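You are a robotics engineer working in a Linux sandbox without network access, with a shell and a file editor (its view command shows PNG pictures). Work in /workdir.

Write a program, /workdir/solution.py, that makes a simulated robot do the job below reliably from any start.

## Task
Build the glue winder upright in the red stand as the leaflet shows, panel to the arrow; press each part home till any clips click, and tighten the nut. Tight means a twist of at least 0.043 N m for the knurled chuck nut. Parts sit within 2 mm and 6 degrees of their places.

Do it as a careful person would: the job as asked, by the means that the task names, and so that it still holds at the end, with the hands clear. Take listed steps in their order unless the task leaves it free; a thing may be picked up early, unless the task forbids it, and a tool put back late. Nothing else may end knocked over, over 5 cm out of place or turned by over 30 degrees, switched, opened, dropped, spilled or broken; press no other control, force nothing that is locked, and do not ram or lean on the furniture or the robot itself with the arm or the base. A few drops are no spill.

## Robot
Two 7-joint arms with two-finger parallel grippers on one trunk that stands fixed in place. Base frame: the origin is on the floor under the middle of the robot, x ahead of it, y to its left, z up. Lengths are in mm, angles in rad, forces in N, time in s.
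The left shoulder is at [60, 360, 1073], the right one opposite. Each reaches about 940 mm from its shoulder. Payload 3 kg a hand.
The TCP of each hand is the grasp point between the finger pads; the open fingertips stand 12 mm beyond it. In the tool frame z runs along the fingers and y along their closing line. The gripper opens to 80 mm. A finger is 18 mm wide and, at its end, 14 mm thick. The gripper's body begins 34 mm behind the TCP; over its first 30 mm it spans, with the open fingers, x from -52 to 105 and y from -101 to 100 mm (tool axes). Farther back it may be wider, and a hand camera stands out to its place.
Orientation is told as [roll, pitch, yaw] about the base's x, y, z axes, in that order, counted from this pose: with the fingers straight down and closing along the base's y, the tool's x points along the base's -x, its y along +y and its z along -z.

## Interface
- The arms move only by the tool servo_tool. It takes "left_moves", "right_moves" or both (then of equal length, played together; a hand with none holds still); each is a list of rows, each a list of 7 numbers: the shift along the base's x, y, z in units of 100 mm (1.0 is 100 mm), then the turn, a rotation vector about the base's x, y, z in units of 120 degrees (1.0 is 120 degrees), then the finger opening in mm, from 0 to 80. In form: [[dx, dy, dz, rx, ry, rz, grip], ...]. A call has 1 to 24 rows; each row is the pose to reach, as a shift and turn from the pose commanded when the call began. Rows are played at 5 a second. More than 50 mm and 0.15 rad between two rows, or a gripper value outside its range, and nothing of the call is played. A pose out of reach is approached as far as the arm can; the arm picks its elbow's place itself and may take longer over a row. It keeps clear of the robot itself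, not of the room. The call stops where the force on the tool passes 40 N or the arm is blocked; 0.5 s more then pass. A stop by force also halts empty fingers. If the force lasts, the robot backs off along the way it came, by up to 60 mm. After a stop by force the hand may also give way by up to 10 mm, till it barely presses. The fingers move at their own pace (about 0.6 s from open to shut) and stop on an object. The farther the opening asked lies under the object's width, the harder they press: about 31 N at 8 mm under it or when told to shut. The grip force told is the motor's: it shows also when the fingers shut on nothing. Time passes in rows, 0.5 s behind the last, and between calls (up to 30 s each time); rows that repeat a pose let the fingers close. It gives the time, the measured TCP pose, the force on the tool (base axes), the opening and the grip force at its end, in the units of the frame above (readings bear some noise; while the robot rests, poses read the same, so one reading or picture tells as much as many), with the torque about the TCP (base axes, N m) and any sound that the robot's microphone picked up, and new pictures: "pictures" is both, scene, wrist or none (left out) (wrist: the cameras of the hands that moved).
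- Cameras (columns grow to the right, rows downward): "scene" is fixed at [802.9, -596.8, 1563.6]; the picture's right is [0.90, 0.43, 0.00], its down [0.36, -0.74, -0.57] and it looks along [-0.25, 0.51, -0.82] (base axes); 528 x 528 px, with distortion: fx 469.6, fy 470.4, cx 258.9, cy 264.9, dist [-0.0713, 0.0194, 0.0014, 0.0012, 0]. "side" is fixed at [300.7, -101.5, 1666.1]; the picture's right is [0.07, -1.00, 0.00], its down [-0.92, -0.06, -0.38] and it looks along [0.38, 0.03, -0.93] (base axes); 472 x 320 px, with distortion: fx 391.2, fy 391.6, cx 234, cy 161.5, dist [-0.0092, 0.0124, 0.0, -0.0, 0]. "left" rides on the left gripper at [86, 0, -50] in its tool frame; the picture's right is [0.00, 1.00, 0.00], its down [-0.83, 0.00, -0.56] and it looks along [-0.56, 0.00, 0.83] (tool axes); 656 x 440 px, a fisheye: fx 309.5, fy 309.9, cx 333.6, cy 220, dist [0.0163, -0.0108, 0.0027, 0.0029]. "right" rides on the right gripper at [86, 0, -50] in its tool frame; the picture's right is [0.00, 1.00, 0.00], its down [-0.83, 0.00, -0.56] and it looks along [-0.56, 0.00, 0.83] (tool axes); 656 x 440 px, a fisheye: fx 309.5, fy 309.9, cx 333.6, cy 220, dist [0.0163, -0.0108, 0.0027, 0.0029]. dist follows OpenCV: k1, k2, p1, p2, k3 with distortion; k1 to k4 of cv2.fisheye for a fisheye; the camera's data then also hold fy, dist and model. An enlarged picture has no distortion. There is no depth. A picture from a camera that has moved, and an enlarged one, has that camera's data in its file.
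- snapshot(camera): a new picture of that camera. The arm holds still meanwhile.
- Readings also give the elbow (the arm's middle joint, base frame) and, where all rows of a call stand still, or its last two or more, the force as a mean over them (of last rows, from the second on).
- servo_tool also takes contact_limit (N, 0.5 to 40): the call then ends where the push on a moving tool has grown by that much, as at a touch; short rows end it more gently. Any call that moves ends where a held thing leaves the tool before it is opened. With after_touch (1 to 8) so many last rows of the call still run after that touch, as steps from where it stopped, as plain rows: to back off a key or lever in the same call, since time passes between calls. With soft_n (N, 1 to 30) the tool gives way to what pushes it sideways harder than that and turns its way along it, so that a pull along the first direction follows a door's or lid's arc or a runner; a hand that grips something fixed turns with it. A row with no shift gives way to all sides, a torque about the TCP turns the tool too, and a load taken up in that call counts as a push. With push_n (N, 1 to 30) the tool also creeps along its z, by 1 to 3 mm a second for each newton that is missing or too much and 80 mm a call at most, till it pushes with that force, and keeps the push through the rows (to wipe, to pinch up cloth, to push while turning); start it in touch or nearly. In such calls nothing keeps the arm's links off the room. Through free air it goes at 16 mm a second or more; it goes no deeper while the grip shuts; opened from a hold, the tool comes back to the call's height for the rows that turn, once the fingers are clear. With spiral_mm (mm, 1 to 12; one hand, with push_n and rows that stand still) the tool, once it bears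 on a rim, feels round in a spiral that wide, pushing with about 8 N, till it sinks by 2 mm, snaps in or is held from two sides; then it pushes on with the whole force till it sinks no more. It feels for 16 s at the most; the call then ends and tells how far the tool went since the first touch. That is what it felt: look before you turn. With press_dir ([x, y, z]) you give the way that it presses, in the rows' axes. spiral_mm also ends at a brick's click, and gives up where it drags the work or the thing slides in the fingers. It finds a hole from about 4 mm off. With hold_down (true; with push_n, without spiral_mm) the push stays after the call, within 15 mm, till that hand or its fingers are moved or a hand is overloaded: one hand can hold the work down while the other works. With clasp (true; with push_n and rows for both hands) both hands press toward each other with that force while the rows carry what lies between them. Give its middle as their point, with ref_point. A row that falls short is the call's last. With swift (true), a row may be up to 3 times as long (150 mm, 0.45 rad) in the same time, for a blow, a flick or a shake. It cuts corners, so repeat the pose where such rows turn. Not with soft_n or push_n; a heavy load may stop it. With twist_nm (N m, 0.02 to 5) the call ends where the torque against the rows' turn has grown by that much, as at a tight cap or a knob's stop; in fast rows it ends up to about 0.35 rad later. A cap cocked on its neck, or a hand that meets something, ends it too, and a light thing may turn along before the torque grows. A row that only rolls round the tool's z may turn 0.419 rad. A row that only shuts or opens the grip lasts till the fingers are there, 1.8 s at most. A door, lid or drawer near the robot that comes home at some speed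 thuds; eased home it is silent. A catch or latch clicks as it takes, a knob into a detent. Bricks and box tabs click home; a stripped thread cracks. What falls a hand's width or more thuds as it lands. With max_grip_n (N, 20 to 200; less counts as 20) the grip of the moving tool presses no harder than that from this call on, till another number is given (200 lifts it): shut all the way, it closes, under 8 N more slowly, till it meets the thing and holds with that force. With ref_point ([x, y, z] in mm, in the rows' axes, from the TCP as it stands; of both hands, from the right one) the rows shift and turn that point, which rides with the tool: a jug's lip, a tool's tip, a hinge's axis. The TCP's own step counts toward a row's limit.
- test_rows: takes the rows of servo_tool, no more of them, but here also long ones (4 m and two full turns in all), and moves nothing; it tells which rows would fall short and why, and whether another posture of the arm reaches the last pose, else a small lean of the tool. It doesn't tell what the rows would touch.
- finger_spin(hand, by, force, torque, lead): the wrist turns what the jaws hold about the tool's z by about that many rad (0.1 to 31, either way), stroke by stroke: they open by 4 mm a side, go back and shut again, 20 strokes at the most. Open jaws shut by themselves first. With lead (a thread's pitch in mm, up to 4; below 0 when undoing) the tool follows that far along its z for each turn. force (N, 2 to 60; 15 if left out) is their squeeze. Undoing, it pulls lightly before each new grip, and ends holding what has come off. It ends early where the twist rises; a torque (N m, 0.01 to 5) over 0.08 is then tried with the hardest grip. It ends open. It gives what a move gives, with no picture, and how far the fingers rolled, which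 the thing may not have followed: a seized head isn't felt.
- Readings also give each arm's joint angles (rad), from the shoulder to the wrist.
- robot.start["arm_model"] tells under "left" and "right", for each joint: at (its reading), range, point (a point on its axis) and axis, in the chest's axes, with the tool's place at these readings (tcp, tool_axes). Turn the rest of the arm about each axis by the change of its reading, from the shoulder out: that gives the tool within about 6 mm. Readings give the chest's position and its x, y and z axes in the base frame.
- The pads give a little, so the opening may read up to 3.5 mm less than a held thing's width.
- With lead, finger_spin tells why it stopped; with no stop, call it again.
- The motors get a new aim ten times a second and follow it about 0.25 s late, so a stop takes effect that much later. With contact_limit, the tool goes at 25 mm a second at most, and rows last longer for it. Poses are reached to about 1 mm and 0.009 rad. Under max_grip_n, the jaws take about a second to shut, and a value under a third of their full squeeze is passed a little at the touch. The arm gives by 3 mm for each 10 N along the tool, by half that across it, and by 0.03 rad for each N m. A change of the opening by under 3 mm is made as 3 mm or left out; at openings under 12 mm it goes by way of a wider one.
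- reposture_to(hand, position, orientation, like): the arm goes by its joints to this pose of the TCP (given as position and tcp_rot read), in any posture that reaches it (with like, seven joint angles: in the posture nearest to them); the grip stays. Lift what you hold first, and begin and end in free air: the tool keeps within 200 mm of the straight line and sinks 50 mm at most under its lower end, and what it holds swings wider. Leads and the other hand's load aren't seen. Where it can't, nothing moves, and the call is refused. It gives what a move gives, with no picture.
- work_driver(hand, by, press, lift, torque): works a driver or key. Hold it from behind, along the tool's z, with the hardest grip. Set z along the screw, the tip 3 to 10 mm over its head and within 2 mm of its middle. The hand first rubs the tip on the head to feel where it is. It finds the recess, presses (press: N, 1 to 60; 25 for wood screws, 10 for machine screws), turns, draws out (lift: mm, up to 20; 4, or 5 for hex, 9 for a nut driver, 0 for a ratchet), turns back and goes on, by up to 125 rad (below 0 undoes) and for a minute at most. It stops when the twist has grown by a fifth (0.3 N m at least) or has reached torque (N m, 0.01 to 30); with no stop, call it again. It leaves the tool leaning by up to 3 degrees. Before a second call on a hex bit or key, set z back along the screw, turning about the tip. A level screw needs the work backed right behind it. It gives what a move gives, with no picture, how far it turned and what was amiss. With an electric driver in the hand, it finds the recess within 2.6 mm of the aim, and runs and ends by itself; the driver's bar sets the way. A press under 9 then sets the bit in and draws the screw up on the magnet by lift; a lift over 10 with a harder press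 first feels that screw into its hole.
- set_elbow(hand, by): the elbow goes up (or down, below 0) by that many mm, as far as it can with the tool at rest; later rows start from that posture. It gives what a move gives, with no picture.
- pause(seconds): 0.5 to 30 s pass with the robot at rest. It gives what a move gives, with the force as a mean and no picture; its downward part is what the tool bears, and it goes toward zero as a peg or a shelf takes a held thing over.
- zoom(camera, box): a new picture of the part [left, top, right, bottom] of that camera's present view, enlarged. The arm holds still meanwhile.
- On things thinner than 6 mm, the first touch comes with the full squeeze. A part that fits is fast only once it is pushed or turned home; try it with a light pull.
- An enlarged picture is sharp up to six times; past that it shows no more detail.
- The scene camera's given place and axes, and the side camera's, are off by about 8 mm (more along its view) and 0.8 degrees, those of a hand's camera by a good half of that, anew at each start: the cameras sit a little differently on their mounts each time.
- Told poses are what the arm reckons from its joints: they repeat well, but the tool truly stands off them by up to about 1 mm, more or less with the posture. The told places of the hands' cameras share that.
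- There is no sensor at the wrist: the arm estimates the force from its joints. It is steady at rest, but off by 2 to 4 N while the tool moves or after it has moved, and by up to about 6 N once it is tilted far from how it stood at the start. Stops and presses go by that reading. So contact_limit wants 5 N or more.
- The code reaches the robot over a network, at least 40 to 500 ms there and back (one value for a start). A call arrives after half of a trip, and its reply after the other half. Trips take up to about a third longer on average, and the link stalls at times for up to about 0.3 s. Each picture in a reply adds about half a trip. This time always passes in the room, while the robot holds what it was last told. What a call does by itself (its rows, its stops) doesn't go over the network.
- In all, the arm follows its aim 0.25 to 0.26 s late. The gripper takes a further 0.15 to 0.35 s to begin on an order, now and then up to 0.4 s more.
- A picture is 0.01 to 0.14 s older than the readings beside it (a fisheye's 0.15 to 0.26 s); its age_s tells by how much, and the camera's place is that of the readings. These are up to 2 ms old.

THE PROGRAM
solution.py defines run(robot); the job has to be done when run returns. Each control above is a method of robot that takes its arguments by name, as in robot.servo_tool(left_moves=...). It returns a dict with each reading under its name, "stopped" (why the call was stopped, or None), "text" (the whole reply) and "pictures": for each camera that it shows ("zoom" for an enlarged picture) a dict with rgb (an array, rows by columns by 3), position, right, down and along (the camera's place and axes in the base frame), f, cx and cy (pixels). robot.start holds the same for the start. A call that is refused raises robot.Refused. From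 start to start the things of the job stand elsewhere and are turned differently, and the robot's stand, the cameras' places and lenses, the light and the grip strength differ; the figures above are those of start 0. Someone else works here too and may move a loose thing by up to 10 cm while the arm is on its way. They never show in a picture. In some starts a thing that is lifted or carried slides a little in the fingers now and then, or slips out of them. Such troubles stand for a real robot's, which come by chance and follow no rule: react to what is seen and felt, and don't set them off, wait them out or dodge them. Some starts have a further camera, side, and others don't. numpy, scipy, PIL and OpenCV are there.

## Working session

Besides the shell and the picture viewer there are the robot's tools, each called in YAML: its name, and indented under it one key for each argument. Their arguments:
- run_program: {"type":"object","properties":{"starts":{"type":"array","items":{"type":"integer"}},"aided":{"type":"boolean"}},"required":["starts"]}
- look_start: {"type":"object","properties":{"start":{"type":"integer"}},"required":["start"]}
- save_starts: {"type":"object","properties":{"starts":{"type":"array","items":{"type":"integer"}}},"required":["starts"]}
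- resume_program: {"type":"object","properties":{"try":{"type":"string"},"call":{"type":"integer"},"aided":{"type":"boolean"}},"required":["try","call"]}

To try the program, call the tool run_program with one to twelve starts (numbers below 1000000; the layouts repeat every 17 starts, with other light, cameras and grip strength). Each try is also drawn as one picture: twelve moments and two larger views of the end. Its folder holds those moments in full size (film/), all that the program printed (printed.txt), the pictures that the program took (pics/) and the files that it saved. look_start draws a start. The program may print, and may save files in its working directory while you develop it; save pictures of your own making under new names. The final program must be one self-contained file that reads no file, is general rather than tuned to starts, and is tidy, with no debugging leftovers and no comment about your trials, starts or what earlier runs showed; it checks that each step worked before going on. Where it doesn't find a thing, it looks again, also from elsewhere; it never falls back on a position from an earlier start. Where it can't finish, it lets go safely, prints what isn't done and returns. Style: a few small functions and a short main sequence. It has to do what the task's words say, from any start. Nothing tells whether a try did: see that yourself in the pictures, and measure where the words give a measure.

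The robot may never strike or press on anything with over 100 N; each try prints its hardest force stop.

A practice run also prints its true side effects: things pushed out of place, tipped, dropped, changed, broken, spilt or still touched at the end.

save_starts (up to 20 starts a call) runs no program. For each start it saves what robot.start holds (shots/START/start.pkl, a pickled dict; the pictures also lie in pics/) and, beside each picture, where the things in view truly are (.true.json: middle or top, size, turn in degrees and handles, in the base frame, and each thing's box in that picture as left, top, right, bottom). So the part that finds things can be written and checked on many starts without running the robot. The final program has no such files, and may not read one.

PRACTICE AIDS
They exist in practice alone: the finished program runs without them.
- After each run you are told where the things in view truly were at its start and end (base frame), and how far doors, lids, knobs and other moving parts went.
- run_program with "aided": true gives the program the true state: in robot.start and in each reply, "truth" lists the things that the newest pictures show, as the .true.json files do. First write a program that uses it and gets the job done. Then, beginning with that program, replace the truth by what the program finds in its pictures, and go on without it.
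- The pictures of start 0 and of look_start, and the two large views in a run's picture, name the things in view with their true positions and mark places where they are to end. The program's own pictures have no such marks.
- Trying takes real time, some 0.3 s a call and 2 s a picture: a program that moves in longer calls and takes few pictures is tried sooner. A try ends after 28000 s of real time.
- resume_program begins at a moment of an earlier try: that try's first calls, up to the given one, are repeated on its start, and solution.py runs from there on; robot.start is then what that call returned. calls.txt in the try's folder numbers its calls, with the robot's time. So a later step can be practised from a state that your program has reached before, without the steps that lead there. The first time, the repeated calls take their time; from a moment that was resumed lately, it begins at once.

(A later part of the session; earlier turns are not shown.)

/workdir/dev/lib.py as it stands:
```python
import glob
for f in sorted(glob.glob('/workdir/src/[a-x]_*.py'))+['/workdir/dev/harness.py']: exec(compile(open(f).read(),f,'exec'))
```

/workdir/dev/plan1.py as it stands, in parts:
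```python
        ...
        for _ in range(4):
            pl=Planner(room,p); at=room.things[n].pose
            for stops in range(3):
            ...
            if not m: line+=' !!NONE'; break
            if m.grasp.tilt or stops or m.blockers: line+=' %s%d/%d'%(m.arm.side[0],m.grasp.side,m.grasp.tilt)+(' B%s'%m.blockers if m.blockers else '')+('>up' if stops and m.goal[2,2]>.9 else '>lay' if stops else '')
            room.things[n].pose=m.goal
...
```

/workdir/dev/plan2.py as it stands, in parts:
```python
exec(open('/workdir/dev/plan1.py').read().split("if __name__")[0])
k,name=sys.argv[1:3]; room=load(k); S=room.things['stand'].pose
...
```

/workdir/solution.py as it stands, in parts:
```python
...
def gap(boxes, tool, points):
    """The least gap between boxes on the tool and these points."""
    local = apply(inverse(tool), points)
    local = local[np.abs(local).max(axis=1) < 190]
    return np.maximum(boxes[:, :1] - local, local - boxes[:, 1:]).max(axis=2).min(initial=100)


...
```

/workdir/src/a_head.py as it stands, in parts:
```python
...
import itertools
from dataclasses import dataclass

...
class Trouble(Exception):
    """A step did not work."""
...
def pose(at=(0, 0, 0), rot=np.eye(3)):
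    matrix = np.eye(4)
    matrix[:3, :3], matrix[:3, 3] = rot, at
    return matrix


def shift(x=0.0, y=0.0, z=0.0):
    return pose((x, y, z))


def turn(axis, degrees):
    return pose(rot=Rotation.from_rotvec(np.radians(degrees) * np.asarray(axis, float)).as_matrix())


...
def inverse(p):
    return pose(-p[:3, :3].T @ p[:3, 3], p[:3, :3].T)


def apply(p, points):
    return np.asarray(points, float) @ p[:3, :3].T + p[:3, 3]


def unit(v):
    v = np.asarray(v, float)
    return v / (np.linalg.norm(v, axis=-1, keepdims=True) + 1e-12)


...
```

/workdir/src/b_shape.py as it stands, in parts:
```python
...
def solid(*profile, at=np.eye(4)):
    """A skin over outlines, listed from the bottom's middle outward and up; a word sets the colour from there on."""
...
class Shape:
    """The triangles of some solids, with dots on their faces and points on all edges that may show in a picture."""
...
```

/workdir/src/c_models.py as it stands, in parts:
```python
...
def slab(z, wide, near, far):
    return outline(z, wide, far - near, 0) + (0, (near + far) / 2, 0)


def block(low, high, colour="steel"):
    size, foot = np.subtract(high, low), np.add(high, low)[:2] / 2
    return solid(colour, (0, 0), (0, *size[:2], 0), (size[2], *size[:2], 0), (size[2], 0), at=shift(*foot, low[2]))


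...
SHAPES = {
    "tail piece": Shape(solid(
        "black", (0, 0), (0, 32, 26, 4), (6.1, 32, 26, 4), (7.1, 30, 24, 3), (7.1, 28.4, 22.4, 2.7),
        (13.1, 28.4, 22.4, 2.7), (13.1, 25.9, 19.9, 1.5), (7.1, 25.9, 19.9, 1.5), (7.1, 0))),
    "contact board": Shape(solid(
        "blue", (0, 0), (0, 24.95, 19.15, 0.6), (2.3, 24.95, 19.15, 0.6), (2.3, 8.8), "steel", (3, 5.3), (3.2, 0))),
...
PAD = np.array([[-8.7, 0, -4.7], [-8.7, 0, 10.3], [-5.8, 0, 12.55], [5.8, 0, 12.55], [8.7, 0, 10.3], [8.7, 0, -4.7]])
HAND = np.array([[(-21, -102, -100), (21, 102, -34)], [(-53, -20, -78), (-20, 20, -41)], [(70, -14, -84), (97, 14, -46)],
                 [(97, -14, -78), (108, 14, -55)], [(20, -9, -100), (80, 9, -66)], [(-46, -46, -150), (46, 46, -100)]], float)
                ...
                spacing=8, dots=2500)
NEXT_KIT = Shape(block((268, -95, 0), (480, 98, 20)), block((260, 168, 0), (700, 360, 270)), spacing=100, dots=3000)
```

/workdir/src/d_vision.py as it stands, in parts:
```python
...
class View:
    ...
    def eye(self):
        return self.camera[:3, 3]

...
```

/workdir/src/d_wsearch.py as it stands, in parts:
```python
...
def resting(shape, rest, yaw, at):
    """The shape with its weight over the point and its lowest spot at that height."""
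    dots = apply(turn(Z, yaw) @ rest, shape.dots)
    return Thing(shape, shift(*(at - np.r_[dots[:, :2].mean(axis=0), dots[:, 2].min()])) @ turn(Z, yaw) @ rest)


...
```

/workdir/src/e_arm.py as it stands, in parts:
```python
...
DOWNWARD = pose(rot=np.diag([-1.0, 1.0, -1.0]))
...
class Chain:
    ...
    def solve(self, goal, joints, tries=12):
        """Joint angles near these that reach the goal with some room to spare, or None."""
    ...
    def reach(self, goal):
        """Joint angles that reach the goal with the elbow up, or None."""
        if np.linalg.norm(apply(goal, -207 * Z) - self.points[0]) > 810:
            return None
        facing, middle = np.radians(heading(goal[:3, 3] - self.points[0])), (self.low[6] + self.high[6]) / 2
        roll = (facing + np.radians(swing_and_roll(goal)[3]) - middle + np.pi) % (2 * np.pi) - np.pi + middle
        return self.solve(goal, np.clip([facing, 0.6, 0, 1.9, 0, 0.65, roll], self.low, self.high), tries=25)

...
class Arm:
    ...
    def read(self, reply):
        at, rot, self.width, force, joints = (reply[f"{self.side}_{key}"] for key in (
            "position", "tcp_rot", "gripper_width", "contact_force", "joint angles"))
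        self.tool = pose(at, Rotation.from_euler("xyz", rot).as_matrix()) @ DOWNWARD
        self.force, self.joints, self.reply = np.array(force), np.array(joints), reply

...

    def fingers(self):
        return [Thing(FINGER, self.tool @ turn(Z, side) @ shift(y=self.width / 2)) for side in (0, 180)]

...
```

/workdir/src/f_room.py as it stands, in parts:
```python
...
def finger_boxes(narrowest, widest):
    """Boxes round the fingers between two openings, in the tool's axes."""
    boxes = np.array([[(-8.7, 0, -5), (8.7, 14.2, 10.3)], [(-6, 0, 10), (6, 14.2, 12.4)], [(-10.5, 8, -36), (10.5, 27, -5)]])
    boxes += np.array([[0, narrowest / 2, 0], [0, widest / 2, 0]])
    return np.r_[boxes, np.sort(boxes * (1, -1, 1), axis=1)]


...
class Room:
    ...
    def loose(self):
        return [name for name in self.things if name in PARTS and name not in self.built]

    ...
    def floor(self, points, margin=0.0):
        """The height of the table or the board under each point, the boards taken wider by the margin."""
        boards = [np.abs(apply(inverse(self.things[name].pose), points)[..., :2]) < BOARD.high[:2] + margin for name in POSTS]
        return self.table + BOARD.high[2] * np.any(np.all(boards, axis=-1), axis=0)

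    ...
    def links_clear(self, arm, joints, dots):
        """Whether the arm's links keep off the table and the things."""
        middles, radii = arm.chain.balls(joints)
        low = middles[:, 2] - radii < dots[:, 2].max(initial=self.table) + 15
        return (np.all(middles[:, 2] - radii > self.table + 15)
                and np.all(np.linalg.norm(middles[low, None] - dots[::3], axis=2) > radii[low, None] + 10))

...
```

```bash
cd /workdir && python3 - <<'EOF'
p='src/c_models.py'; s=open(p).read()
a=s.index('NEXT_KIT = ')
s=s[:a]+'''NEXT_KIT = Shape(block((268, -95, 0), (480, 98, 20)),
                 solid("any", slab(0, 440, 168, 400), slab(270, 440, 364, 400), at=shift(x=488)), spacing=100, dots=4000)
'''
open(p,'w').write(s)
EOF
cat > src/c_parts.py <<'EOF'

UPRIGHT, UPSIDE_DOWN, ON_FRONT, ON_BACK, ON_SIDE = np.eye(4), turn(X, 180), turn(X, 90), turn(X, -90), turn(Y, 90)


@dataclass(eq=False)
class Part:
    """What the leaflet tells of a part. Heights on it count from its bottom, those in the build from the stand's foot."""
    name: str
    colour: str  # by which it is sought
    seat: float  # the height of its bottom in the build
    gates: dict  # the parts that guide it on its way down, each with the height of its bottom when it gets there
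    tips: tuple  # the heights on it at which the fingertips may end, the best first
    top: float  # the height up to which the pads can hold it
    sides: tuple = ()  # the turns of a hand that closes along its y at which it fits the fingers; none if it is round
    press: float = 8.0
    drop: float = 0.0  # how far over its seat it is let go, where the fingers can't follow it
    rests: tuple = (UPRIGHT,)  # how it is likely to lie
    mark: float = None  # the height up to which it catches the eye, if not all of it does

    @property
    def shape(self):
        return SHAPES[self.name]

    def width(self, side):
        """How wide it is between the pads of a hand that is turned by side."""
        corners = self.shape.triangles.reshape(-1, 3)
        return 2 * np.max(corners[corners[:, 2] > self.tips[0]] @ turn(Z, side)[:3, 1])

    def stances(self, tumbled):
        """The rests and yaws in which to look for it: the likely ones, or all if it may have tumbled."""
        rests = (UPRIGHT, UPSIDE_DOWN, ON_FRONT, *((ON_BACK, ON_SIDE) if self.sides else ())) if tumbled else self.rests
        count = int(np.clip(self.shape.radius, 12, 30))
        return [(rest, 180 * i / count) for rest in rests
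                for i in range(2 * count if abs(rest[2, 2]) < 0.5 else count if self.sides else 1)]


ACROSS_Y, EITHER_WAY = (0, 180), (0, 180, 90, 270)
PARTS = {part.name: part for part in [
    Part("tail piece", "black", 13.3, {"stand": 19.25}, (7.6,), 13.1, EITHER_WAY),
    Part("contact board", "blue", 20.4, {"tail piece": 26.4}, (1.2,), 2.3, ACROSS_Y, drop=5.1),
    Part("cell sleeve", "white", 22.7, {"tail piece": 26.4}, (12, 19, 5), 27.1, EITHER_WAY, rests=(ON_FRONT,)),
    Part("cell", "green", 23.5, {"cell sleeve": 49.8}, (27, 8), 32.3, rests=(UPRIGHT, ON_FRONT)),
    Part("control board", "green", 57.3, {"cell sleeve": 64.5}, (-2.5, 0), 2.45, ACROSS_Y),
    Part("motor mount", "orange", 59.8, {"cell sleeve": 64.5}, (2, 9), 13.9, EITHER_WAY),
    Part("motor", "steel", 64.8, {"motor mount": 73.7}, (10, 15), 20.4, EITHER_WAY),
    Part("gearbox", "gold", 78.0, {"motor": 87.6}, (3, 14), 18.3, EITHER_WAY),
    Part("bearing", "blue", 96.5, {"gearbox": 121.4}, (0.6,), 5.2),
    Part("housing", "grey", 20.4, {"gearbox": 96.4, "motor mount": 73.7, "tail piece": 26.4}, (64, 40, 10), 90,
         EITHER_WAY, press=25, rests=(ON_FRONT, ON_BACK), mark=24),
    Part("nose piece", "black", 104.6, {"gearbox": 121.4, "housing": 110.4}, (6.3,), 10.4, EITHER_WAY, press=25),
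    Part("chuck body", "gold", 116.0, {"gearbox": 121.4}, (0.8,), 10, press=15, rests=(ON_FRONT,)),
    Part("collet", "copper", 125.0, {"chuck body": 134.7}, (10.2,), 13.1),
    Part("rod", "steel", 126.0, {"collet": 138.2}, (66, 40), 94),
    Part("nut", "blue", 126.0, {"rod": 220.2, "chuck body": 134.7}, (3, 9), 15.6),
]}
EOF
cat > src/i_plan.py <<'EOF'


# ---------------------------------------------------------------- choosing grasps

TILTS = sorted({*range(-165, 181, 15), -50, -40, 40, 50})
HAND_CORNERS = np.array([corner for box in HAND for corner in itertools.product(*box.T)])


def nearest_rest(at):
    return max((UPRIGHT, UPSIDE_DOWN, ON_FRONT, ON_BACK, ON_SIDE, inverse(ON_SIDE)), key=lambda rest: rest[2, :3] @ at[2, :3])


class Grasp:
    """A way to hold a part: the hand is turned by side about the part's axis and tilted about its closing line."""

    def __init__(self, part, side, tilt, tips):
        self.part, self.side, self.tilt, self.width = part, side, tilt, part.width(side)
        self.opening, self.stretch = max(self.width + 7, 14), np.arange(max(tips, 0), part.top, 0.1)[:, None] * Z
        self.boxes = finger_boxes(self.width, self.opening)
        self.tips = np.concatenate([PAD + y * Y for y in np.unique(self.boxes[[0, 3], :, 1])])
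        tool = turn(Z, side) @ turn(Y, tilt) @ DOWNWARD @ shift(x=4 * np.sin(np.radians(tilt)), z=-7.5)
        self.pose = shift(z=tips - apply(tool, PAD)[:, 2].min()) @ tool
        self.cost = 0.6 * part.tips.index(tips) + 0.2 * (side in part.sides[2:])

    def firm(self, load):
        """Whether the pads cover enough of the part's axis when it has this pose in the tool."""
        x, _, z = np.abs(apply(load, self.stretch) - 4 * Z).T
        return np.sum((x < 7.5) & (z < 8.6) & (0.78 * x + z < 13)) >= min(0.6 * len(x), 40)

    def on(self, room, at, lean):
        """The tool's pose on the part at a pose, clear of the floor, and the part's pose in the tool then; or None.

        With a lean the hand is turned to one side, and the part follows as the fingers close."""
        tool = at @ self.pose
        if abs(tool[2, 1]) > 0.35 or tool[2, 2] > -0.4:
            return None
        middle = pose(apply(tool, 7.5 * Z))
        leaning = middle @ turn(unit(np.cross(tool[:3, 1], Z)), lean) @ inverse(middle)
        tips = apply(leaning @ tool, self.tips)
        tool = shift(z=max(0.0, 0.8 - np.min(tips[:, 2] - room.floor(tips, 1.5)))) @ leaning @ tool
        load = inverse(tool) @ leaning @ at
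        load[1, 3] = 0
        return (tool, load) if self.firm(load) else None


@dataclass(eq=False)
class Move:
    """One grasp that takes a part to a goal, with what it costs and the loose parts that are in its way."""
    arm: Arm
    grasp: Grasp
    lean: float
    tool: np.ndarray
    load: np.ndarray
    cost: float
    blockers: list
    goal: np.ndarray = None


class Planner:
    """Finds ways to move one part among the other things."""

    def __init__(self, room, part):
        self.room, self.part = room, part
        self.grasps = [Grasp(part, *each) for each in itertools.product(part.sides or range(0, 360, 30), TILTS, part.tips)]
        self.loose = {name: room.things[name].dots for name in room.loose() if name != part.name}
        self.build = room.dots(without=set(room.things) - set(room.built))
        self.fixed = room.dots(without=[*room.loose(), *room.built])
        self.everything, self.holds, self.reached = room.dots(without=[part.name]), {}, {}

    def judge(self, grasp, tool):
        """What it costs to have the hand there, and the loose parts in its way; None if it can't be there."""
        corners = apply(tool, HAND_CORNERS)
        headroom = np.min(corners[:, 2] - self.room.floor(corners, 15))
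        if (headroom < 4 or gap(HAND, tool, self.fixed) < 6 or gap(HAND, tool, self.build) < 5
                or gap(grasp.boxes, tool, self.build) < 0.1 or gap(grasp.boxes, tool, self.fixed) < 0.4):
            return None
        gaps = {name: min(gap(grasp.boxes, tool, dots), gap(HAND, tool, dots) - 2)
                for name, dots in self.loose.items() if np.abs(dots[0] - tool[:3, 3]).max() < 220}
        blockers = [name for name in gaps if gaps[name] < 2]
        tight = min([10, headroom, *[each for each in gaps.values() if each >= 2]])
        return 1.5 * np.arccos(np.clip(-tool[2, 2], -1, 1)) + 3 / tight + 6 * len(blockers), blockers

    def reaches(self, arm, tool, rise):
        """Whether the arm gets there, and that much higher too."""
        key = arm.side, rise, tool.round(1).tobytes()
        if key not in self.reached:
            joints = arm.chain.reach(tool)
            self.reached[key] = (joints is not None and self.room.links_clear(arm, joints, self.everything)
                                 and arm.chain.solve(shift(z=rise) @ tool, joints) is not None)
        return self.reached[key]

    def holds_at(self, at, leans):
        """The ways to take hold of the part at a pose, the cheapest first."""
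        key, dots = (at.tobytes(), leans), apply(at, self.part.shape.dots)
        if key not in self.holds:
            holds = []
            for grasp, lean in itertools.product(self.grasps, leans):
                tool, load = grasp.on(self.room, at, lean) or (None, None)
                verdict = tool is not None and gap(HAND, tool, dots) > 4 and self.judge(grasp, tool)
                holds += [Move(arm, grasp, lean, tool, load, grasp.cost + verdict[0] + arm.effort(tool) + 5 * abs(tool[2, 1]),
                               verdict[1]) for arm in self.room.arms if verdict]
            self.holds[key] = sorted(holds, key=lambda hold: hold.cost)
        return self.holds[key]

    def moves(self, at, goals, leans=(0,), rise=30):
        """For each hold of the part at a pose, the best way to one of the goals."""
        for hold in self.holds_at(at, leans):
            options = []
            for goal in goals:
                tool = goal @ inverse(hold.load)
                tips = apply(tool, hold.grasp.tips)
                verdict = (tool[2, 2] < -0.4 and np.all(tips[:, 2] > self.room.floor(tips) + 0.3)
                           and self.reaches(hold.arm, hold.tool, 50) and self.judge(hold.grasp, tool))
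                if verdict:
                    options.append(replace(hold, goal=goal, cost=hold.cost + verdict[0] + hold.arm.effort(tool),
                                           blockers=hold.blockers + verdict[1]))
            yield from itertools.islice((move for move in sorted(options, key=lambda move: move.cost)
                                         if self.reaches(hold.arm, move.goal @ inverse(hold.load), rise)), 1)

    def best_move(self, at, goals, leans=(0,), rise=30):
        return min(itertools.islice(self.moves(at, goals, leans, rise), 6), key=lambda move: move.cost, default=None)

    def seats(self):
        """The poses in the build that are right for the part."""
        spins = (0,) if self.part.name == "housing" else (0, 180) if self.part.sides else range(0, 360, 30)
        return [self.room.things["stand"].pose @ shift(z=self.part.seat + self.part.drop) @ turn(Z, spin) for spin in spins]

    def free_spots(self, away_from=()):
        """A few level places on the mat and the boards with much room round them, near the robot and off these points."""
        grid = apply(self.room.things["stand"].pose, list(itertools.product(range(-230, 231, 10), range(-170, 101, 10), [0])))
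        crowd = np.r_[self.everything[self.everything[:, 2] < self.room.table + 100], np.reshape(away_from, (-1, 3))]
        space, size = cKDTree(crowd[:, :2]).query(grid[:, :2])[0], np.linalg.norm(self.part.shape.high[:2]) + 3
        near = np.min([np.linalg.norm(grid - arm.chain.points[0], axis=1) for arm in self.room.arms], axis=0)
        good = (space > self.part.shape.radius + 8) & (self.room.floor(grid, size) == self.room.floor(grid, -size))
        spots = []
        for spot in grid[good][np.argsort((np.abs(near - 620) / 6 - np.minimum(space, 80))[good])]:
            if len(spots) < 5 and all(np.linalg.norm(spot - other) > 60 for other in spots):
                spots.append(np.r_[spot[:2], self.room.floor(spot)])
        return spots

    def stopovers(self, rests, away_from=()):
        """Poses at free spots in which the part lies flat, in lists by rest and spot."""
        for rest, spot in itertools.product(rests, self.free_spots(away_from)):
            things = [resting(self.part.shape, rest, yaw, spot) for yaw in range(0, 360, 30)]
            yield [thing.pose for thing in things
                   if np.all(self.room.floor(thing.dots, 3) == spot[2]) and np.all(self.room.floor(thing.dots, -3) == spot[2])]

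    def toward_seat(self, at, stops, leans=(0,)):
        """The first move of a way into the build on which the part is put down so many times, or None."""
        if not stops:
            return self.best_move(at, self.seats(), leans, max(self.part.gates.values()) - self.part.seat + 15)
        for goals in self.stopovers([UPRIGHT] + [rest for rest in [nearest_rest(at)] if rest is not UPRIGHT]):
            moves = [move for move in (self.best_move(at, [goal], leans) for goal in goals) if move]
            for move in sorted(moves, key=lambda move: move.cost):
                if self.toward_seat(move.goal, stops - 1):
                    return move
        return None

    def next_move(self):
        """The next move toward the seat, by the way with the fewest stops; and whether it ends in the build."""
        at = self.room.things[self.part.name].pose
        for stops, leans in ((0, (0,)), (1, (0,)), (0, LEANS), (1, LEANS), (2, (0,)), (2, LEANS)):
            move = self.toward_seat(at, stops, leans)
            if move:
                return move, not stops
        raise Trouble(f"there is no way to bring the {self.part.name} to its place")


LEANS = (-8, 8, -16, 16)
EOF
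sed -i 's/from dataclasses import dataclass$/from dataclasses import dataclass, replace/' src/a_head.py
python3 - <<'EOF'
p='/workdir/src/e_arm.py'; s=open(p).read()
s=s.replace('''    def fingers(self):''','''    def effort(self, tool):
        """A cost that is low for poses near the shoulder with the camera on the robot's side."""
        out = tool[:3, 3] - self.chain.points[0]
        return np.linalg.norm(out) / 500 + 0.2 * tool[:3, 0] @ unit(out)

    def fingers(self):''')
open(p,'w').write(s)
p='/workdir/dev/plan1.py'; s=open(p).read()
a=s.index("            pl=Planner"); b=s.index("            if m.grasp.tilt")
s=s[:a]+'''            try: m,last=Planner(room,p).next_move(); stops=not last
            except Trouble: line+=' !!NONE'; break
'''+s[b:]
s=s.replace("m.grasp.side,m.grasp.tilt)+","m.grasp.side,m.grasp.tilt)+(' L%d'%m.lean if m.lean else '')+").replace("n[:8]","n[:5]")
open(p,'w').write(s)
EOF
(timeout 570 python3 dev/plan1.py 18 19 20 21 22 23 > /tmp/a.txt 2>&1 &  timeout 570 python3 dev/plan1.py 24 25 26 29 31 33 > /tmp/b.txt 2>&1; wait); cat /tmp/a.txt /tmp/b.txt
```

```text
18  | tail  | conta | cell  r270/-45 | cell | contr | motor | motor | gearb | beari | housi r90/90>lay l270/-60 | nose  | chuck r270/-50 L8 B['collet'] | colle | rod | nut r150/40 12s
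19  | tail  | conta | cell  l90/60 | cell | contr | motor | motor | gearb r90/15 | beari | housi r270/-90 L16>lay l270/-60 | nose  | chuck !!NONE | colle r270/-30 | rod | nut r240/40 (6s) 13s
20  | tail  | conta | cell  l90/60 B['housing'] | cell | contr | motor | motor | gearb | beari | housi l90/60 | nose  | chuck r270/-60 | colle | rod | nut r210/40 7s
21  | tail  | conta | cell  l270/-50 | cell | contr | motor | motor | gearb | beari | housi !!NONE | nose  | chuck r270/-50 | colle | rod r90/-15 | nut r270/40 11s
22  | tail  | conta | cell  r270/-45 | cell | contr | motor | motor | gearb | beari | housi l270/-60 | nose  | chuck l270/-60 | colle | rod | nut l60/0>up l60/40 (13s) 20s
23  | tail  | conta | cell  r270/-45 B['nut'] | cell | contr | motor | motor | gearb | beari | housi l270/-45 | nose  | chuck r270/-60 | colle | rod l30/-15 | nut l90/40 9s
24  | tail  | conta | cell  r270/-45 L16 B['cell'] | cell | contr | motor | motor | gearb | beari | housi l90/105>lay r90/60>up | nose  | chuck l90/90 L8>lay r270/-45 | colle r330/-15 | rod | nut r180/40 15s
25  | tail  | conta | cell  r90/135>lay l90/60 | cell | contr | motor | motor | gearb r180/-15 | beari | housi r270/-90>lay r270/-50 | nose  | chuck r270/-60 | colle | rod | nut r210/40 12s
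26  | tail  | conta | cell  l90/60 | cell | contr | motor | motor | gearb | beari | housi l270/-105>lay l90/60 | nose  | chuck r270/-50 | colle !!NONE | rod | nut r150/40 (6s) 13s
29  | tail  | conta | cell  r90/60 | cell | contr | motor | motor | gearb | beari | housi r270/-60 L-16>up (10s) | nose  | chuck r270/-90 B['rod']>lay l270/-50 | colle l270/-15 | rod | nut r240/40 19s
31  | tail  | conta | cell  l90/60>up | cell | contr | motor r90/-15 | motor | gearb r180/30 | beari | housi r270/-90>lay r270/-60 | nose  | chuck !!NONE | colle | rod | nut r60/40 9s
33  | tail  | conta | cell  r90/90>lay r90/60 | cell | contr | motor | motor | gearb | beari | housi r90/90>lay r90/60 | nose  | chuck r270/-90 L8>lay r270/-50 B['rod'] | colle | rod | nut r330/40 12s
```

```bash
cd /workdir; ls; wc -l src/*.py dev/*.py; cat src/a_head.py src/b_shape.py src/c_models.py
```

```text
dev
pics
runs
shots
solution.py
src
start0
summ.py
    72 src/a_head.py
   150 src/b_shape.py
    95 src/c_models.py
    55 src/c_parts.py
   185 src/d_vision.py
    69 src/d_wsearch.py
   134 src/e_arm.py
   147 src/f_room.py
   121 src/h_survey.py
   169 src/i_plan.py
    70 dev/base0.py
    11 dev/board.py
    25 dev/cal1.py
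    38 dev/cal2.py
    17 dev/cal3.py
    35 dev/col1.py
    14 dev/crop1.py
    22 dev/det1.py
    26 dev/det2.py
    22 dev/det3.py
    14 dev/det4.py
    24 dev/e1.py
    30 dev/e2.py
     9 dev/e3.py
    97 dev/fitdims.py
    31 dev/harness.py
    25 dev/lay.py
     6 dev/leaf.py
     2 dev/lib.py
    10 dev/mont.py
    37 dev/plan1.py
    12 dev/plan2.py
    18 dev/rect.py
    15 dev/rib.py
    53 dev/specs.py
     1 dev/stands.py
    20 dev/tri.py
    18 dev/tri2.py
    20 dev/tri3.py
    31 dev/tri4.py
    22 dev/tri5.py
    13 dev/tri6.py
    24 dev/tri7.py
  2009 total
"""Builds the glue winder in the red stand, part by part, as its leaflet shows.

Every part has a small 3D model. Its pose is found by fitting the model's edges to enlarged pictures of the
hand cameras. One hand carries a part, the other one looks on, and each step is checked before the next begins.
Lengths are in mm, forces in N, and poses are 4 x 4 matrices in the base frame.
"""
import itertools
from dataclasses import dataclass, replace

import cv2
import numpy as np
from scipy.spatial import cKDTree
from scipy.spatial.transform import Rotation

X, Y, Z = np.eye(3)


class Trouble(Exception):
    """A step did not work."""


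# ---------------------------------------------------------------- poses

def pose(at=(0, 0, 0), rot=np.eye(3)):
    matrix = np.eye(4)
    matrix[:3, :3], matrix[:3, 3] = rot, at
    return matrix


def shift(x=0.0, y=0.0, z=0.0):
    return pose((x, y, z))


def turn(axis, degrees):
    return pose(rot=Rotation.from_rotvec(np.radians(degrees) * np.asarray(axis, float)).as_matrix())


def nudge(step):
    """The pose for a shift and a rotation vector, six numbers in all."""
    return pose(step[:3], Rotation.from_rotvec(step[3:]).as_matrix())


def inverse(p):
    return pose(-p[:3, :3].T @ p[:3, 3], p[:3, :3].T)


def apply(p, points):
    return np.asarray(points, float) @ p[:3, :3].T + p[:3, 3]


def unit(v):
    v = np.asarray(v, float)
    return v / (np.linalg.norm(v, axis=-1, keepdims=True) + 1e-12)


def rotvec(a, b):
    """The rotation vector that turns pose a into pose b, in the base's axes."""
    return Rotation.from_matrix(b[:3, :3] @ a[:3, :3].T).as_rotvec()


def angle(a, b):
    return np.degrees(np.linalg.norm(rotvec(a, b)))


def distance(a, b):
    return np.linalg.norm(a[:3, 3] - b[:3, 3])


def heading(v):
    return np.degrees(np.arctan2(v[1], v[0]))


# ---------------------------------------------------------------- shapes

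# The ranges of hue (degrees), saturation and brightness in which each colour may show.
COLOURS = {
    "red": ((-12, 12), (0.3, 1), (0.15, 1)), "copper": ((10, 32), (0.24, 1), (0.2, 1)),
    "orange": ((17, 35), (0.33, 1), (0.12, 1)), "gold": ((38, 62), (0.26, 1), (0.12, 1)),
    "green": ((125, 180), (0.25, 1), (0.08, 1)), "blue": ((212, 232), (0.45, 1), (0.22, 1)),
    "black": ((-30, 330), (0, 0.5), (0, 0.33)), "white": ((-30, 330), (0, 0.15), (0.25, 1)),
    "steel": ((-30, 330), (0, 0.38), (0.3, 1)), "grey": ((-30, 330), (0, 0.38), (0.2, 1)),
    "any": ((-30, 330), (0, 1), (0, 1)),
}


def outline(z, a, b=None, r=None):
    """28 points round a rounded rectangle a x b at height z, or round a circle of diameter a."""
    b, r = (a, a / 2) if b is None else (b, r)
    arc = np.radians(np.arange(4)[:, None] * 90 + np.linspace(0, 90, 7)).ravel()
    corner = np.repeat([[1, 1], [-1, 1], [-1, -1], [1, -1]], 7, axis=0) * (a / 2 - r, b / 2 - r)
    return np.c_[corner + r * np.c_[np.cos(arc), np.sin(arc)], np.full(28, float(z))]


def solid(*profile, at=np.eye(4)):
    """A skin over outlines, listed from the bottom's middle outward and up; a word sets the colour from there on."""
    rings, colours, colour = [], [], None
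    for item in profile:
        if isinstance(item, str):
            colour = item
        else:
            rings.append(apply(at, outline(*item) if isinstance(item, tuple) else item))
            colours.append(colour)
    return np.array(rings), colours[1:]


def patch(colour, corners, at):
    """A flat, printed mark with these corners (anticlockwise), just over the plane z = 0 of the pose."""
    ring = np.asarray(corners, float)[np.arange(28) * len(corners) // 28, :2]
    return solid(colour, np.c_[ring, np.zeros(28)], np.tile([*ring.mean(axis=0), 0], (28, 1)), at=at @ shift(z=0.05))


class Shape:
    """The triangles of some solids, with dots on their faces and points on all edges that may show in a picture."""

    def __init__(self, *solids, spacing=1.0, dots=300):
        triangles, self.colours, edges = [], [], []
        for rings, colours in solids:
            ahead = np.roll(rings, -1, axis=1)
            normals = unit(np.cross(ahead[1:] - rings[:-1], rings[1:] - ahead[:-1]))
            for i, colour in enumerate(colours):
                for corners in ((rings[i], ahead[i], ahead[i + 1]), (rings[i], ahead[i + 1], rings[i + 1])):
                    band = np.stack(corners, axis=1)
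                    band = band[np.linalg.norm(np.cross(band[:, 1] - band[:, 0], band[:, 2] - band[:, 0]), axis=1) > 1e-6]
                    triangles.append(band)
                    self.colours += [colour] * len(band)
                real = np.flatnonzero(np.linalg.norm(normals[i], axis=1) > 0.5)
                edges += [(rings[i, k], rings[i + 1, k], normals[i, j], normals[i, k], False)
                          for j, k in zip(np.roll(real, 1), real)]
            for i in range(len(rings)):
                below, above = max(i - 1, 0), min(i, len(colours) - 1)
                border = below == above or colours[below] != colours[above]
                edges += [(p, q, m, n, border) for p, q, m, n in zip(rings[i], ahead[i], normals[below], normals[above])]
        self.triangles, self.colours = np.concatenate(triangles), np.array(self.colours)
        self.low, self.high = self.triangles.min(axis=(0, 1)), self.triangles.max(axis=(0, 1))
        self.middle, self.radius = (self.low + self.high) / 2, np.linalg.norm(self.high - self.low) / 2
        self._sample([e for e in edges if np.linalg.norm(e[1] - e[0]) > 1e-3], spacing)
        self._sprinkle(dots)
        self.sketches = {}

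    def _sprinkle(self, count):
        first, second, third = self.triangles.transpose(1, 0, 2)
        normals = np.cross(second - first, third - first)
        areas = np.cumsum(np.linalg.norm(normals, axis=1))
        face = np.searchsorted(areas, (np.arange(count) + 0.5) / count * areas[-1])
        shares = np.random.default_rng(0).dirichlet([1, 1, 1], count)
        self.dots, self.normals = np.einsum("nk,nkj->nj", shares, self.triangles[face]), unit(normals[face])
        self.dot_colours = np.array([list(COLOURS).index(colour) for colour in self.colours[face]])

    def _sample(self, edges, spacing):
        start, end, first, second, border = map(np.array, zip(*edges))
        length = np.linalg.norm(end - start, axis=1)
        count = np.ceil(length / spacing).astype(int)
        edge = np.repeat(np.arange(len(count)), count)
        share = (np.arange(len(edge)) - np.repeat(np.cumsum(count) - count, count) + 0.5) / count[edge]
        self.points = start[edge] + share[:, None] * (end - start)[edge]
        self.tangents, self.lengths = unit(end - start)[edge], (length / count)[edge]
        self.sides = np.stack([first[edge], second[edge]])
        self.marked = (border | (np.sum(first * second, axis=1) < 0.8))[edge]

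    def first_hits(self, eye, rays):
        """How far along each ray from the eye the shape is met, in ray lengths, and on which triangle."""
        corners = self.triangles - eye
        walls = np.cross(corners[:, [2, 0, 1]], corners[:, [1, 2, 0]])
        volume = np.sum(walls[:, 0] * corners[:, 0], axis=1)
        facing = np.flatnonzero(volume > 1e-6)
        if not len(facing):
            return np.full(len(rays), np.inf), np.zeros(len(rays), int)
        shares = [rays @ (walls[facing, k] / volume[facing, None]).T for k in range(3)]
        nearness = np.where((shares[0] >= 0) & (shares[1] >= 0) & (shares[2] >= 0), sum(shares), 0)
        return 1 / np.maximum(nearness.max(axis=1), 1e-9), facing[nearness.argmax(axis=1)]

    def edges_from(self, eye):
        """The numbers of the edge points that show from the eye, and how much each counts."""
        facing = np.sum(self.sides * (eye - self.points), axis=2) > 0
        rim = facing[0] != facing[1]
        chosen = np.flatnonzero(rim | (self.marked & facing[0]))
        chosen = chosen[~self.hides(eye, self.points[chosen])]
        return chosen, self.lengths[chosen] * np.where(rim[chosen], 1, 0.5)

    def dots_from(self, eye):
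        chosen = np.flatnonzero(np.sum(unit(eye - self.dots) * self.normals, axis=1) > 0.2)
        return chosen[~self.hides(eye, self.dots[chosen])]

    def sketch_from(self, eye):
        """Fewer edge points with their weights, and dots, as they show from about there; kept for the next time."""
        away = np.linalg.norm(eye - self.middle)
        key = (*np.round(7 * (eye - self.middle) / away), np.round(np.log(away)))
        if key not in self.sketches:
            chosen, weights = self.edges_from(eye)
            shares = np.searchsorted(np.cumsum(weights), (np.arange(160) + 0.5) / 160 * weights.sum())
            kept, counts = np.unique(chosen[shares], return_counts=True)
            self.sketches[key] = kept, counts, self.dots_from(eye)
        return self.sketches[key]

    def hides(self, eye, points):
        rays = points - eye
        return (1 - self.first_hits(eye, rays)[0]) * np.linalg.norm(rays, axis=1) > 0.25


@dataclass(eq=False)
class Thing:
    """A shape at a pose."""
    shape: Shape
    pose: np.ndarray

    @property
    def middle(self):
        return apply(self.pose, self.shape.middle)

    @property
    def dots(self):
        return apply(self.pose, self.shape.dots)

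    def hides(self, eye, points):
        back = inverse(self.pose)
        eye, points = apply(back, eye), apply(back, points)
        rays = unit(points - eye)
        near = np.linalg.norm(np.cross(rays, self.shape.middle - eye), axis=1) < self.shape.radius
        hidden = np.zeros(len(points), bool)
        if near.any():
            hidden[near] = self.shape.hides(eye, points[near])
        return hidden


# ---------------------------------------------------------------- the kit and the gripper

def slab(z, wide, near, far):
    return outline(z, wide, far - near, 0) + (0, (near + far) / 2, 0)


def block(low, high, colour="steel"):
    size, foot = np.subtract(high, low), np.add(high, low)[:2] / 2
    return solid(colour, (0, 0), (0, *size[:2], 0), (size[2], *size[:2], 0), (size[2], 0), at=shift(*foot, low[2]))


def post(x, y, width, height):
    return solid("any", (0, width), (height, width), (height, 0), at=shift(x, y))


def at_pins(*profile):
    return [solid(*profile, at=shift(x=x)) for x in (-10.6, 10.6)]


def housing_shape():
    tube, bore, front = (32, 26, 4), (28.8, 22.8, 2.5), shift(y=-13) @ turn(X, 90)
    ribs = [item for z in np.arange(5.1, 21, 3) for item in ((z - 0.3, *tube), "any", (z + 0.3, *tube), "grey")]
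    return Shape(solid("grey", (0, *bore), (0, *tube), *ribs, (90, *tube), (90, *bore), "any", (0, *bore)),
                 patch("black", [(-10, 25), (10, 25), (10, 84), (-10, 84)], front),
                 *[patch("blue", outline(0, 10), front @ shift(y=z, z=0.3)) for z in (33, 74)], dots=900)


STAND = Shape(
    solid("red", (0, 70, 70, 6.1), (12.45, 70, 70, 6.1), (13.25, 68.4, 68.4, 5.3), (13.25, 44.6, 38.6, 10.1),
          (19.25, 44.6, 38.6, 10.1), (19.25, 32.45, 26.45, 4), (13.3, 32.45, 26.45, 4), (13.3, 0)),
    patch("white", [(-26, -22.1), (-19, -32.2), (-12, -22.1)], shift(z=13.25)), dots=900)

SHAPES = {
    "tail piece": Shape(solid(
        "black", (0, 0), (0, 32, 26, 4), (6.1, 32, 26, 4), (7.1, 30, 24, 3), (7.1, 28.4, 22.4, 2.7),
        (13.1, 28.4, 22.4, 2.7), (13.1, 25.9, 19.9, 1.5), (7.1, 25.9, 19.9, 1.5), (7.1, 0))),
    "contact board": Shape(solid(
        "blue", (0, 0), (0, 24.95, 19.15, 0.6), (2.3, 24.95, 19.15, 0.6), (2.3, 8.8), "steel", (3, 5.3), (3.2, 0))),
    "cell sleeve": Shape(
        solid("white", (0, 17), (0, 25, 18.75, 0.5), (27.1, 25, 18.75, 0.5), (27.1, 17), (0, 17)),
        *at_pins("white", (27.1, 2.45), (40.4, 2.45), (41.8, 1), (41.8, 0))),
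    "cell": Shape(solid(
        "green", (0, 0), (0, 16.45), (27.75, 16.45), "red", (32.3, 16.45), (32.3, 6), "steel", (33.8, 6), (33.8, 0))),
    "control board": Shape(
        solid("green", (0, 0), (0, 26.6, 19.4, 0.7), (2.45, 26.6, 19.4, 0.7), (2.45, 8, 8, 0),
              "black", (2.75, 8, 8, 0), (2.75, 0)),
        *at_pins("green", (2.45, 3), (0, 3))),
    "motor mount": Shape(
        solid("orange", (0, 0), (0, 26.4, 19.25, 1.15), (13.9, 26.4, 19.25, 1.15), (13.9, 16, 12.5, 1),
              (5, 16, 12.5, 1), (5, 0)),
        *at_pins("orange", (13.9, 3.05), (0, 3.05))),
    "motor": Shape(solid(
        "black", (0, 0), (0, 15.45, 12.05, 3.5), (2.5, 15.45, 12.05, 3.5), "steel", (20.35, 15.45, 12.05, 3.5),
        (20.85, 14.45, 11.05, 3), (20.85, 4), "gold", (22.85, 4), (22.85, 0))),
    "gearbox": Shape(solid(
        "gold", (0, 0), (0, 18.4, 14.9, 2.7), (18.35, 18.4, 14.9, 2.7), (18.35, 3),
        "steel", (42.3, 3), (43.4, 1.6), (43.4, 0))),
    "bearing": Shape(solid(
        "steel", (0, 4.8), (0, 12.7), (5.2, 12.7), (5.2, 10.05), "blue", (5.2, 6.55), "steel", (5.2, 4.8), (0, 4.8))),
    "housing": housing_shape(),
    "nose piece": Shape(solid(
        "black", (0, 4.4), (0, 28.3, 22.25, 3), (5.85, 28.3, 22.25, 3), (5.85, 32, 26, 4), (9.9, 32, 26, 4),
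        (10.9, 30, 24, 3), (10.9, 10.3), "steel", (10.9, 4.4), "black", (0, 4.4))),
    "chuck body": Shape(solid(
        "gold", (0, 5), (0, 12.65), (10, 12.65), (10, 9.1), (18.7, 9.1), (18.7, 5.5), (0, 5))),
    "collet": Shape(solid(
        "steel", (0, 0), (0, 4.9), (9.45, 4.9), "copper", (9.45, 6.3), (13.15, 6.3), (13.15, 3.85), (11, 2.2), (11, 0))),
    "rod": Shape(solid("steel", (0, 0), (0, 1.86), (89.7, 1.86), (94.2, 1.45), (94.2, 0))),
    "nut": Shape(solid("blue", (0, 9), (0, 15.95), (15.6, 15.95), (15.6, 5.6), (14.6, 3), (0, 9))),
}

FINGER = Shape(
    solid("black", slab(-4.9, 0, 5, 5), slab(-4.9, 17.1, 0, 9.45), slab(10.45, 17.1, 0, 9.45), slab(12.5, 10.65, 0, 9.45),
          slab(12.5, 0, 5, 5)),
    solid("white", slab(-4.9, 17.1, 9.45, 14.4), slab(10.45, 17.1, 9.45, 14.2), slab(12.5, 10.65, 9.45, 14.2),
          slab(12.5, 0, 12, 12)),
    solid("white", slab(-37.2, 19.7, 17.8, 28.4), slab(-22.05, 21, 17.4, 25.1), slab(-4.9, 17.1, 8.15, 15.65)),
    solid("white", slab(-37.2, 19.7, 11.5, 17.8), slab(-23.2, 21, 11.5, 17.4), slab(-22.05, 20.3, 12.7, 17.4),
          slab(-22.05, 0, 15, 15)), spacing=0.7)
PAD = np.array([[-8.7, 0, -4.7], [-8.7, 0, 10.3], [-5.8, 0, 12.55], [5.8, 0, 12.55], [8.7, 0, 10.3], [8.7, 0, -4.7]])
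HAND = np.array([[(-21, -102, -100), (21, 102, -34)], [(-53, -20, -78), (-20, 20, -41)], [(70, -14, -84), (97, 14, -46)],
                 [(97, -14, -78), (108, 14, -55)], [(20, -9, -100), (80, 9, -66)], [(-46, -46, -150), (46, 46, -100)]], float)
PALM = Shape(*[block(*box) for box in HAND[:5]], spacing=50)

ROD_IN_HOLDER = Shape(solid("grey", (0, 13), (24, 13), (24, 3)), solid("any", (24, 1.86), (94.2, 1.86), (94.2, 0)))
BOLTS = Shape(block((-11, -53, 0), (11, 53, 3)), *[post(0, y, 9, 7) for y in (-44.5, 44.5)], dots=500)
BOARD = Shape(solid("any", (0, 140, 260, 6), (5, 140, 260, 6), (5, 0)), spacing=4)
POSTS = {"left board": Shape(post(35, -98, 12, 12.5), post(-35, 30, 12, 12.5), dots=150),
         "right board": Shape(post(-35, -97, 10, 12.5), post(35, -97, 16, 10), post(35, -38, 17, 12), post(-35, 97, 13, 29))}
LEAFLET = Shape(solid("white", (-2, 0), (-2, 420, 326, 0), (0, 420, 326, 0), (0, 0), at=turn(X, 54) @ shift(y=163)),
                spacing=8, dots=2500)
NEXT_KIT = Shape(block((268, -95, 0), (480, 98, 20)),
                 solid("any", slab(0, 440, 168, 400), slab(270, 440, 364, 400), at=shift(x=488)), spacing=100, dots=4000)
```

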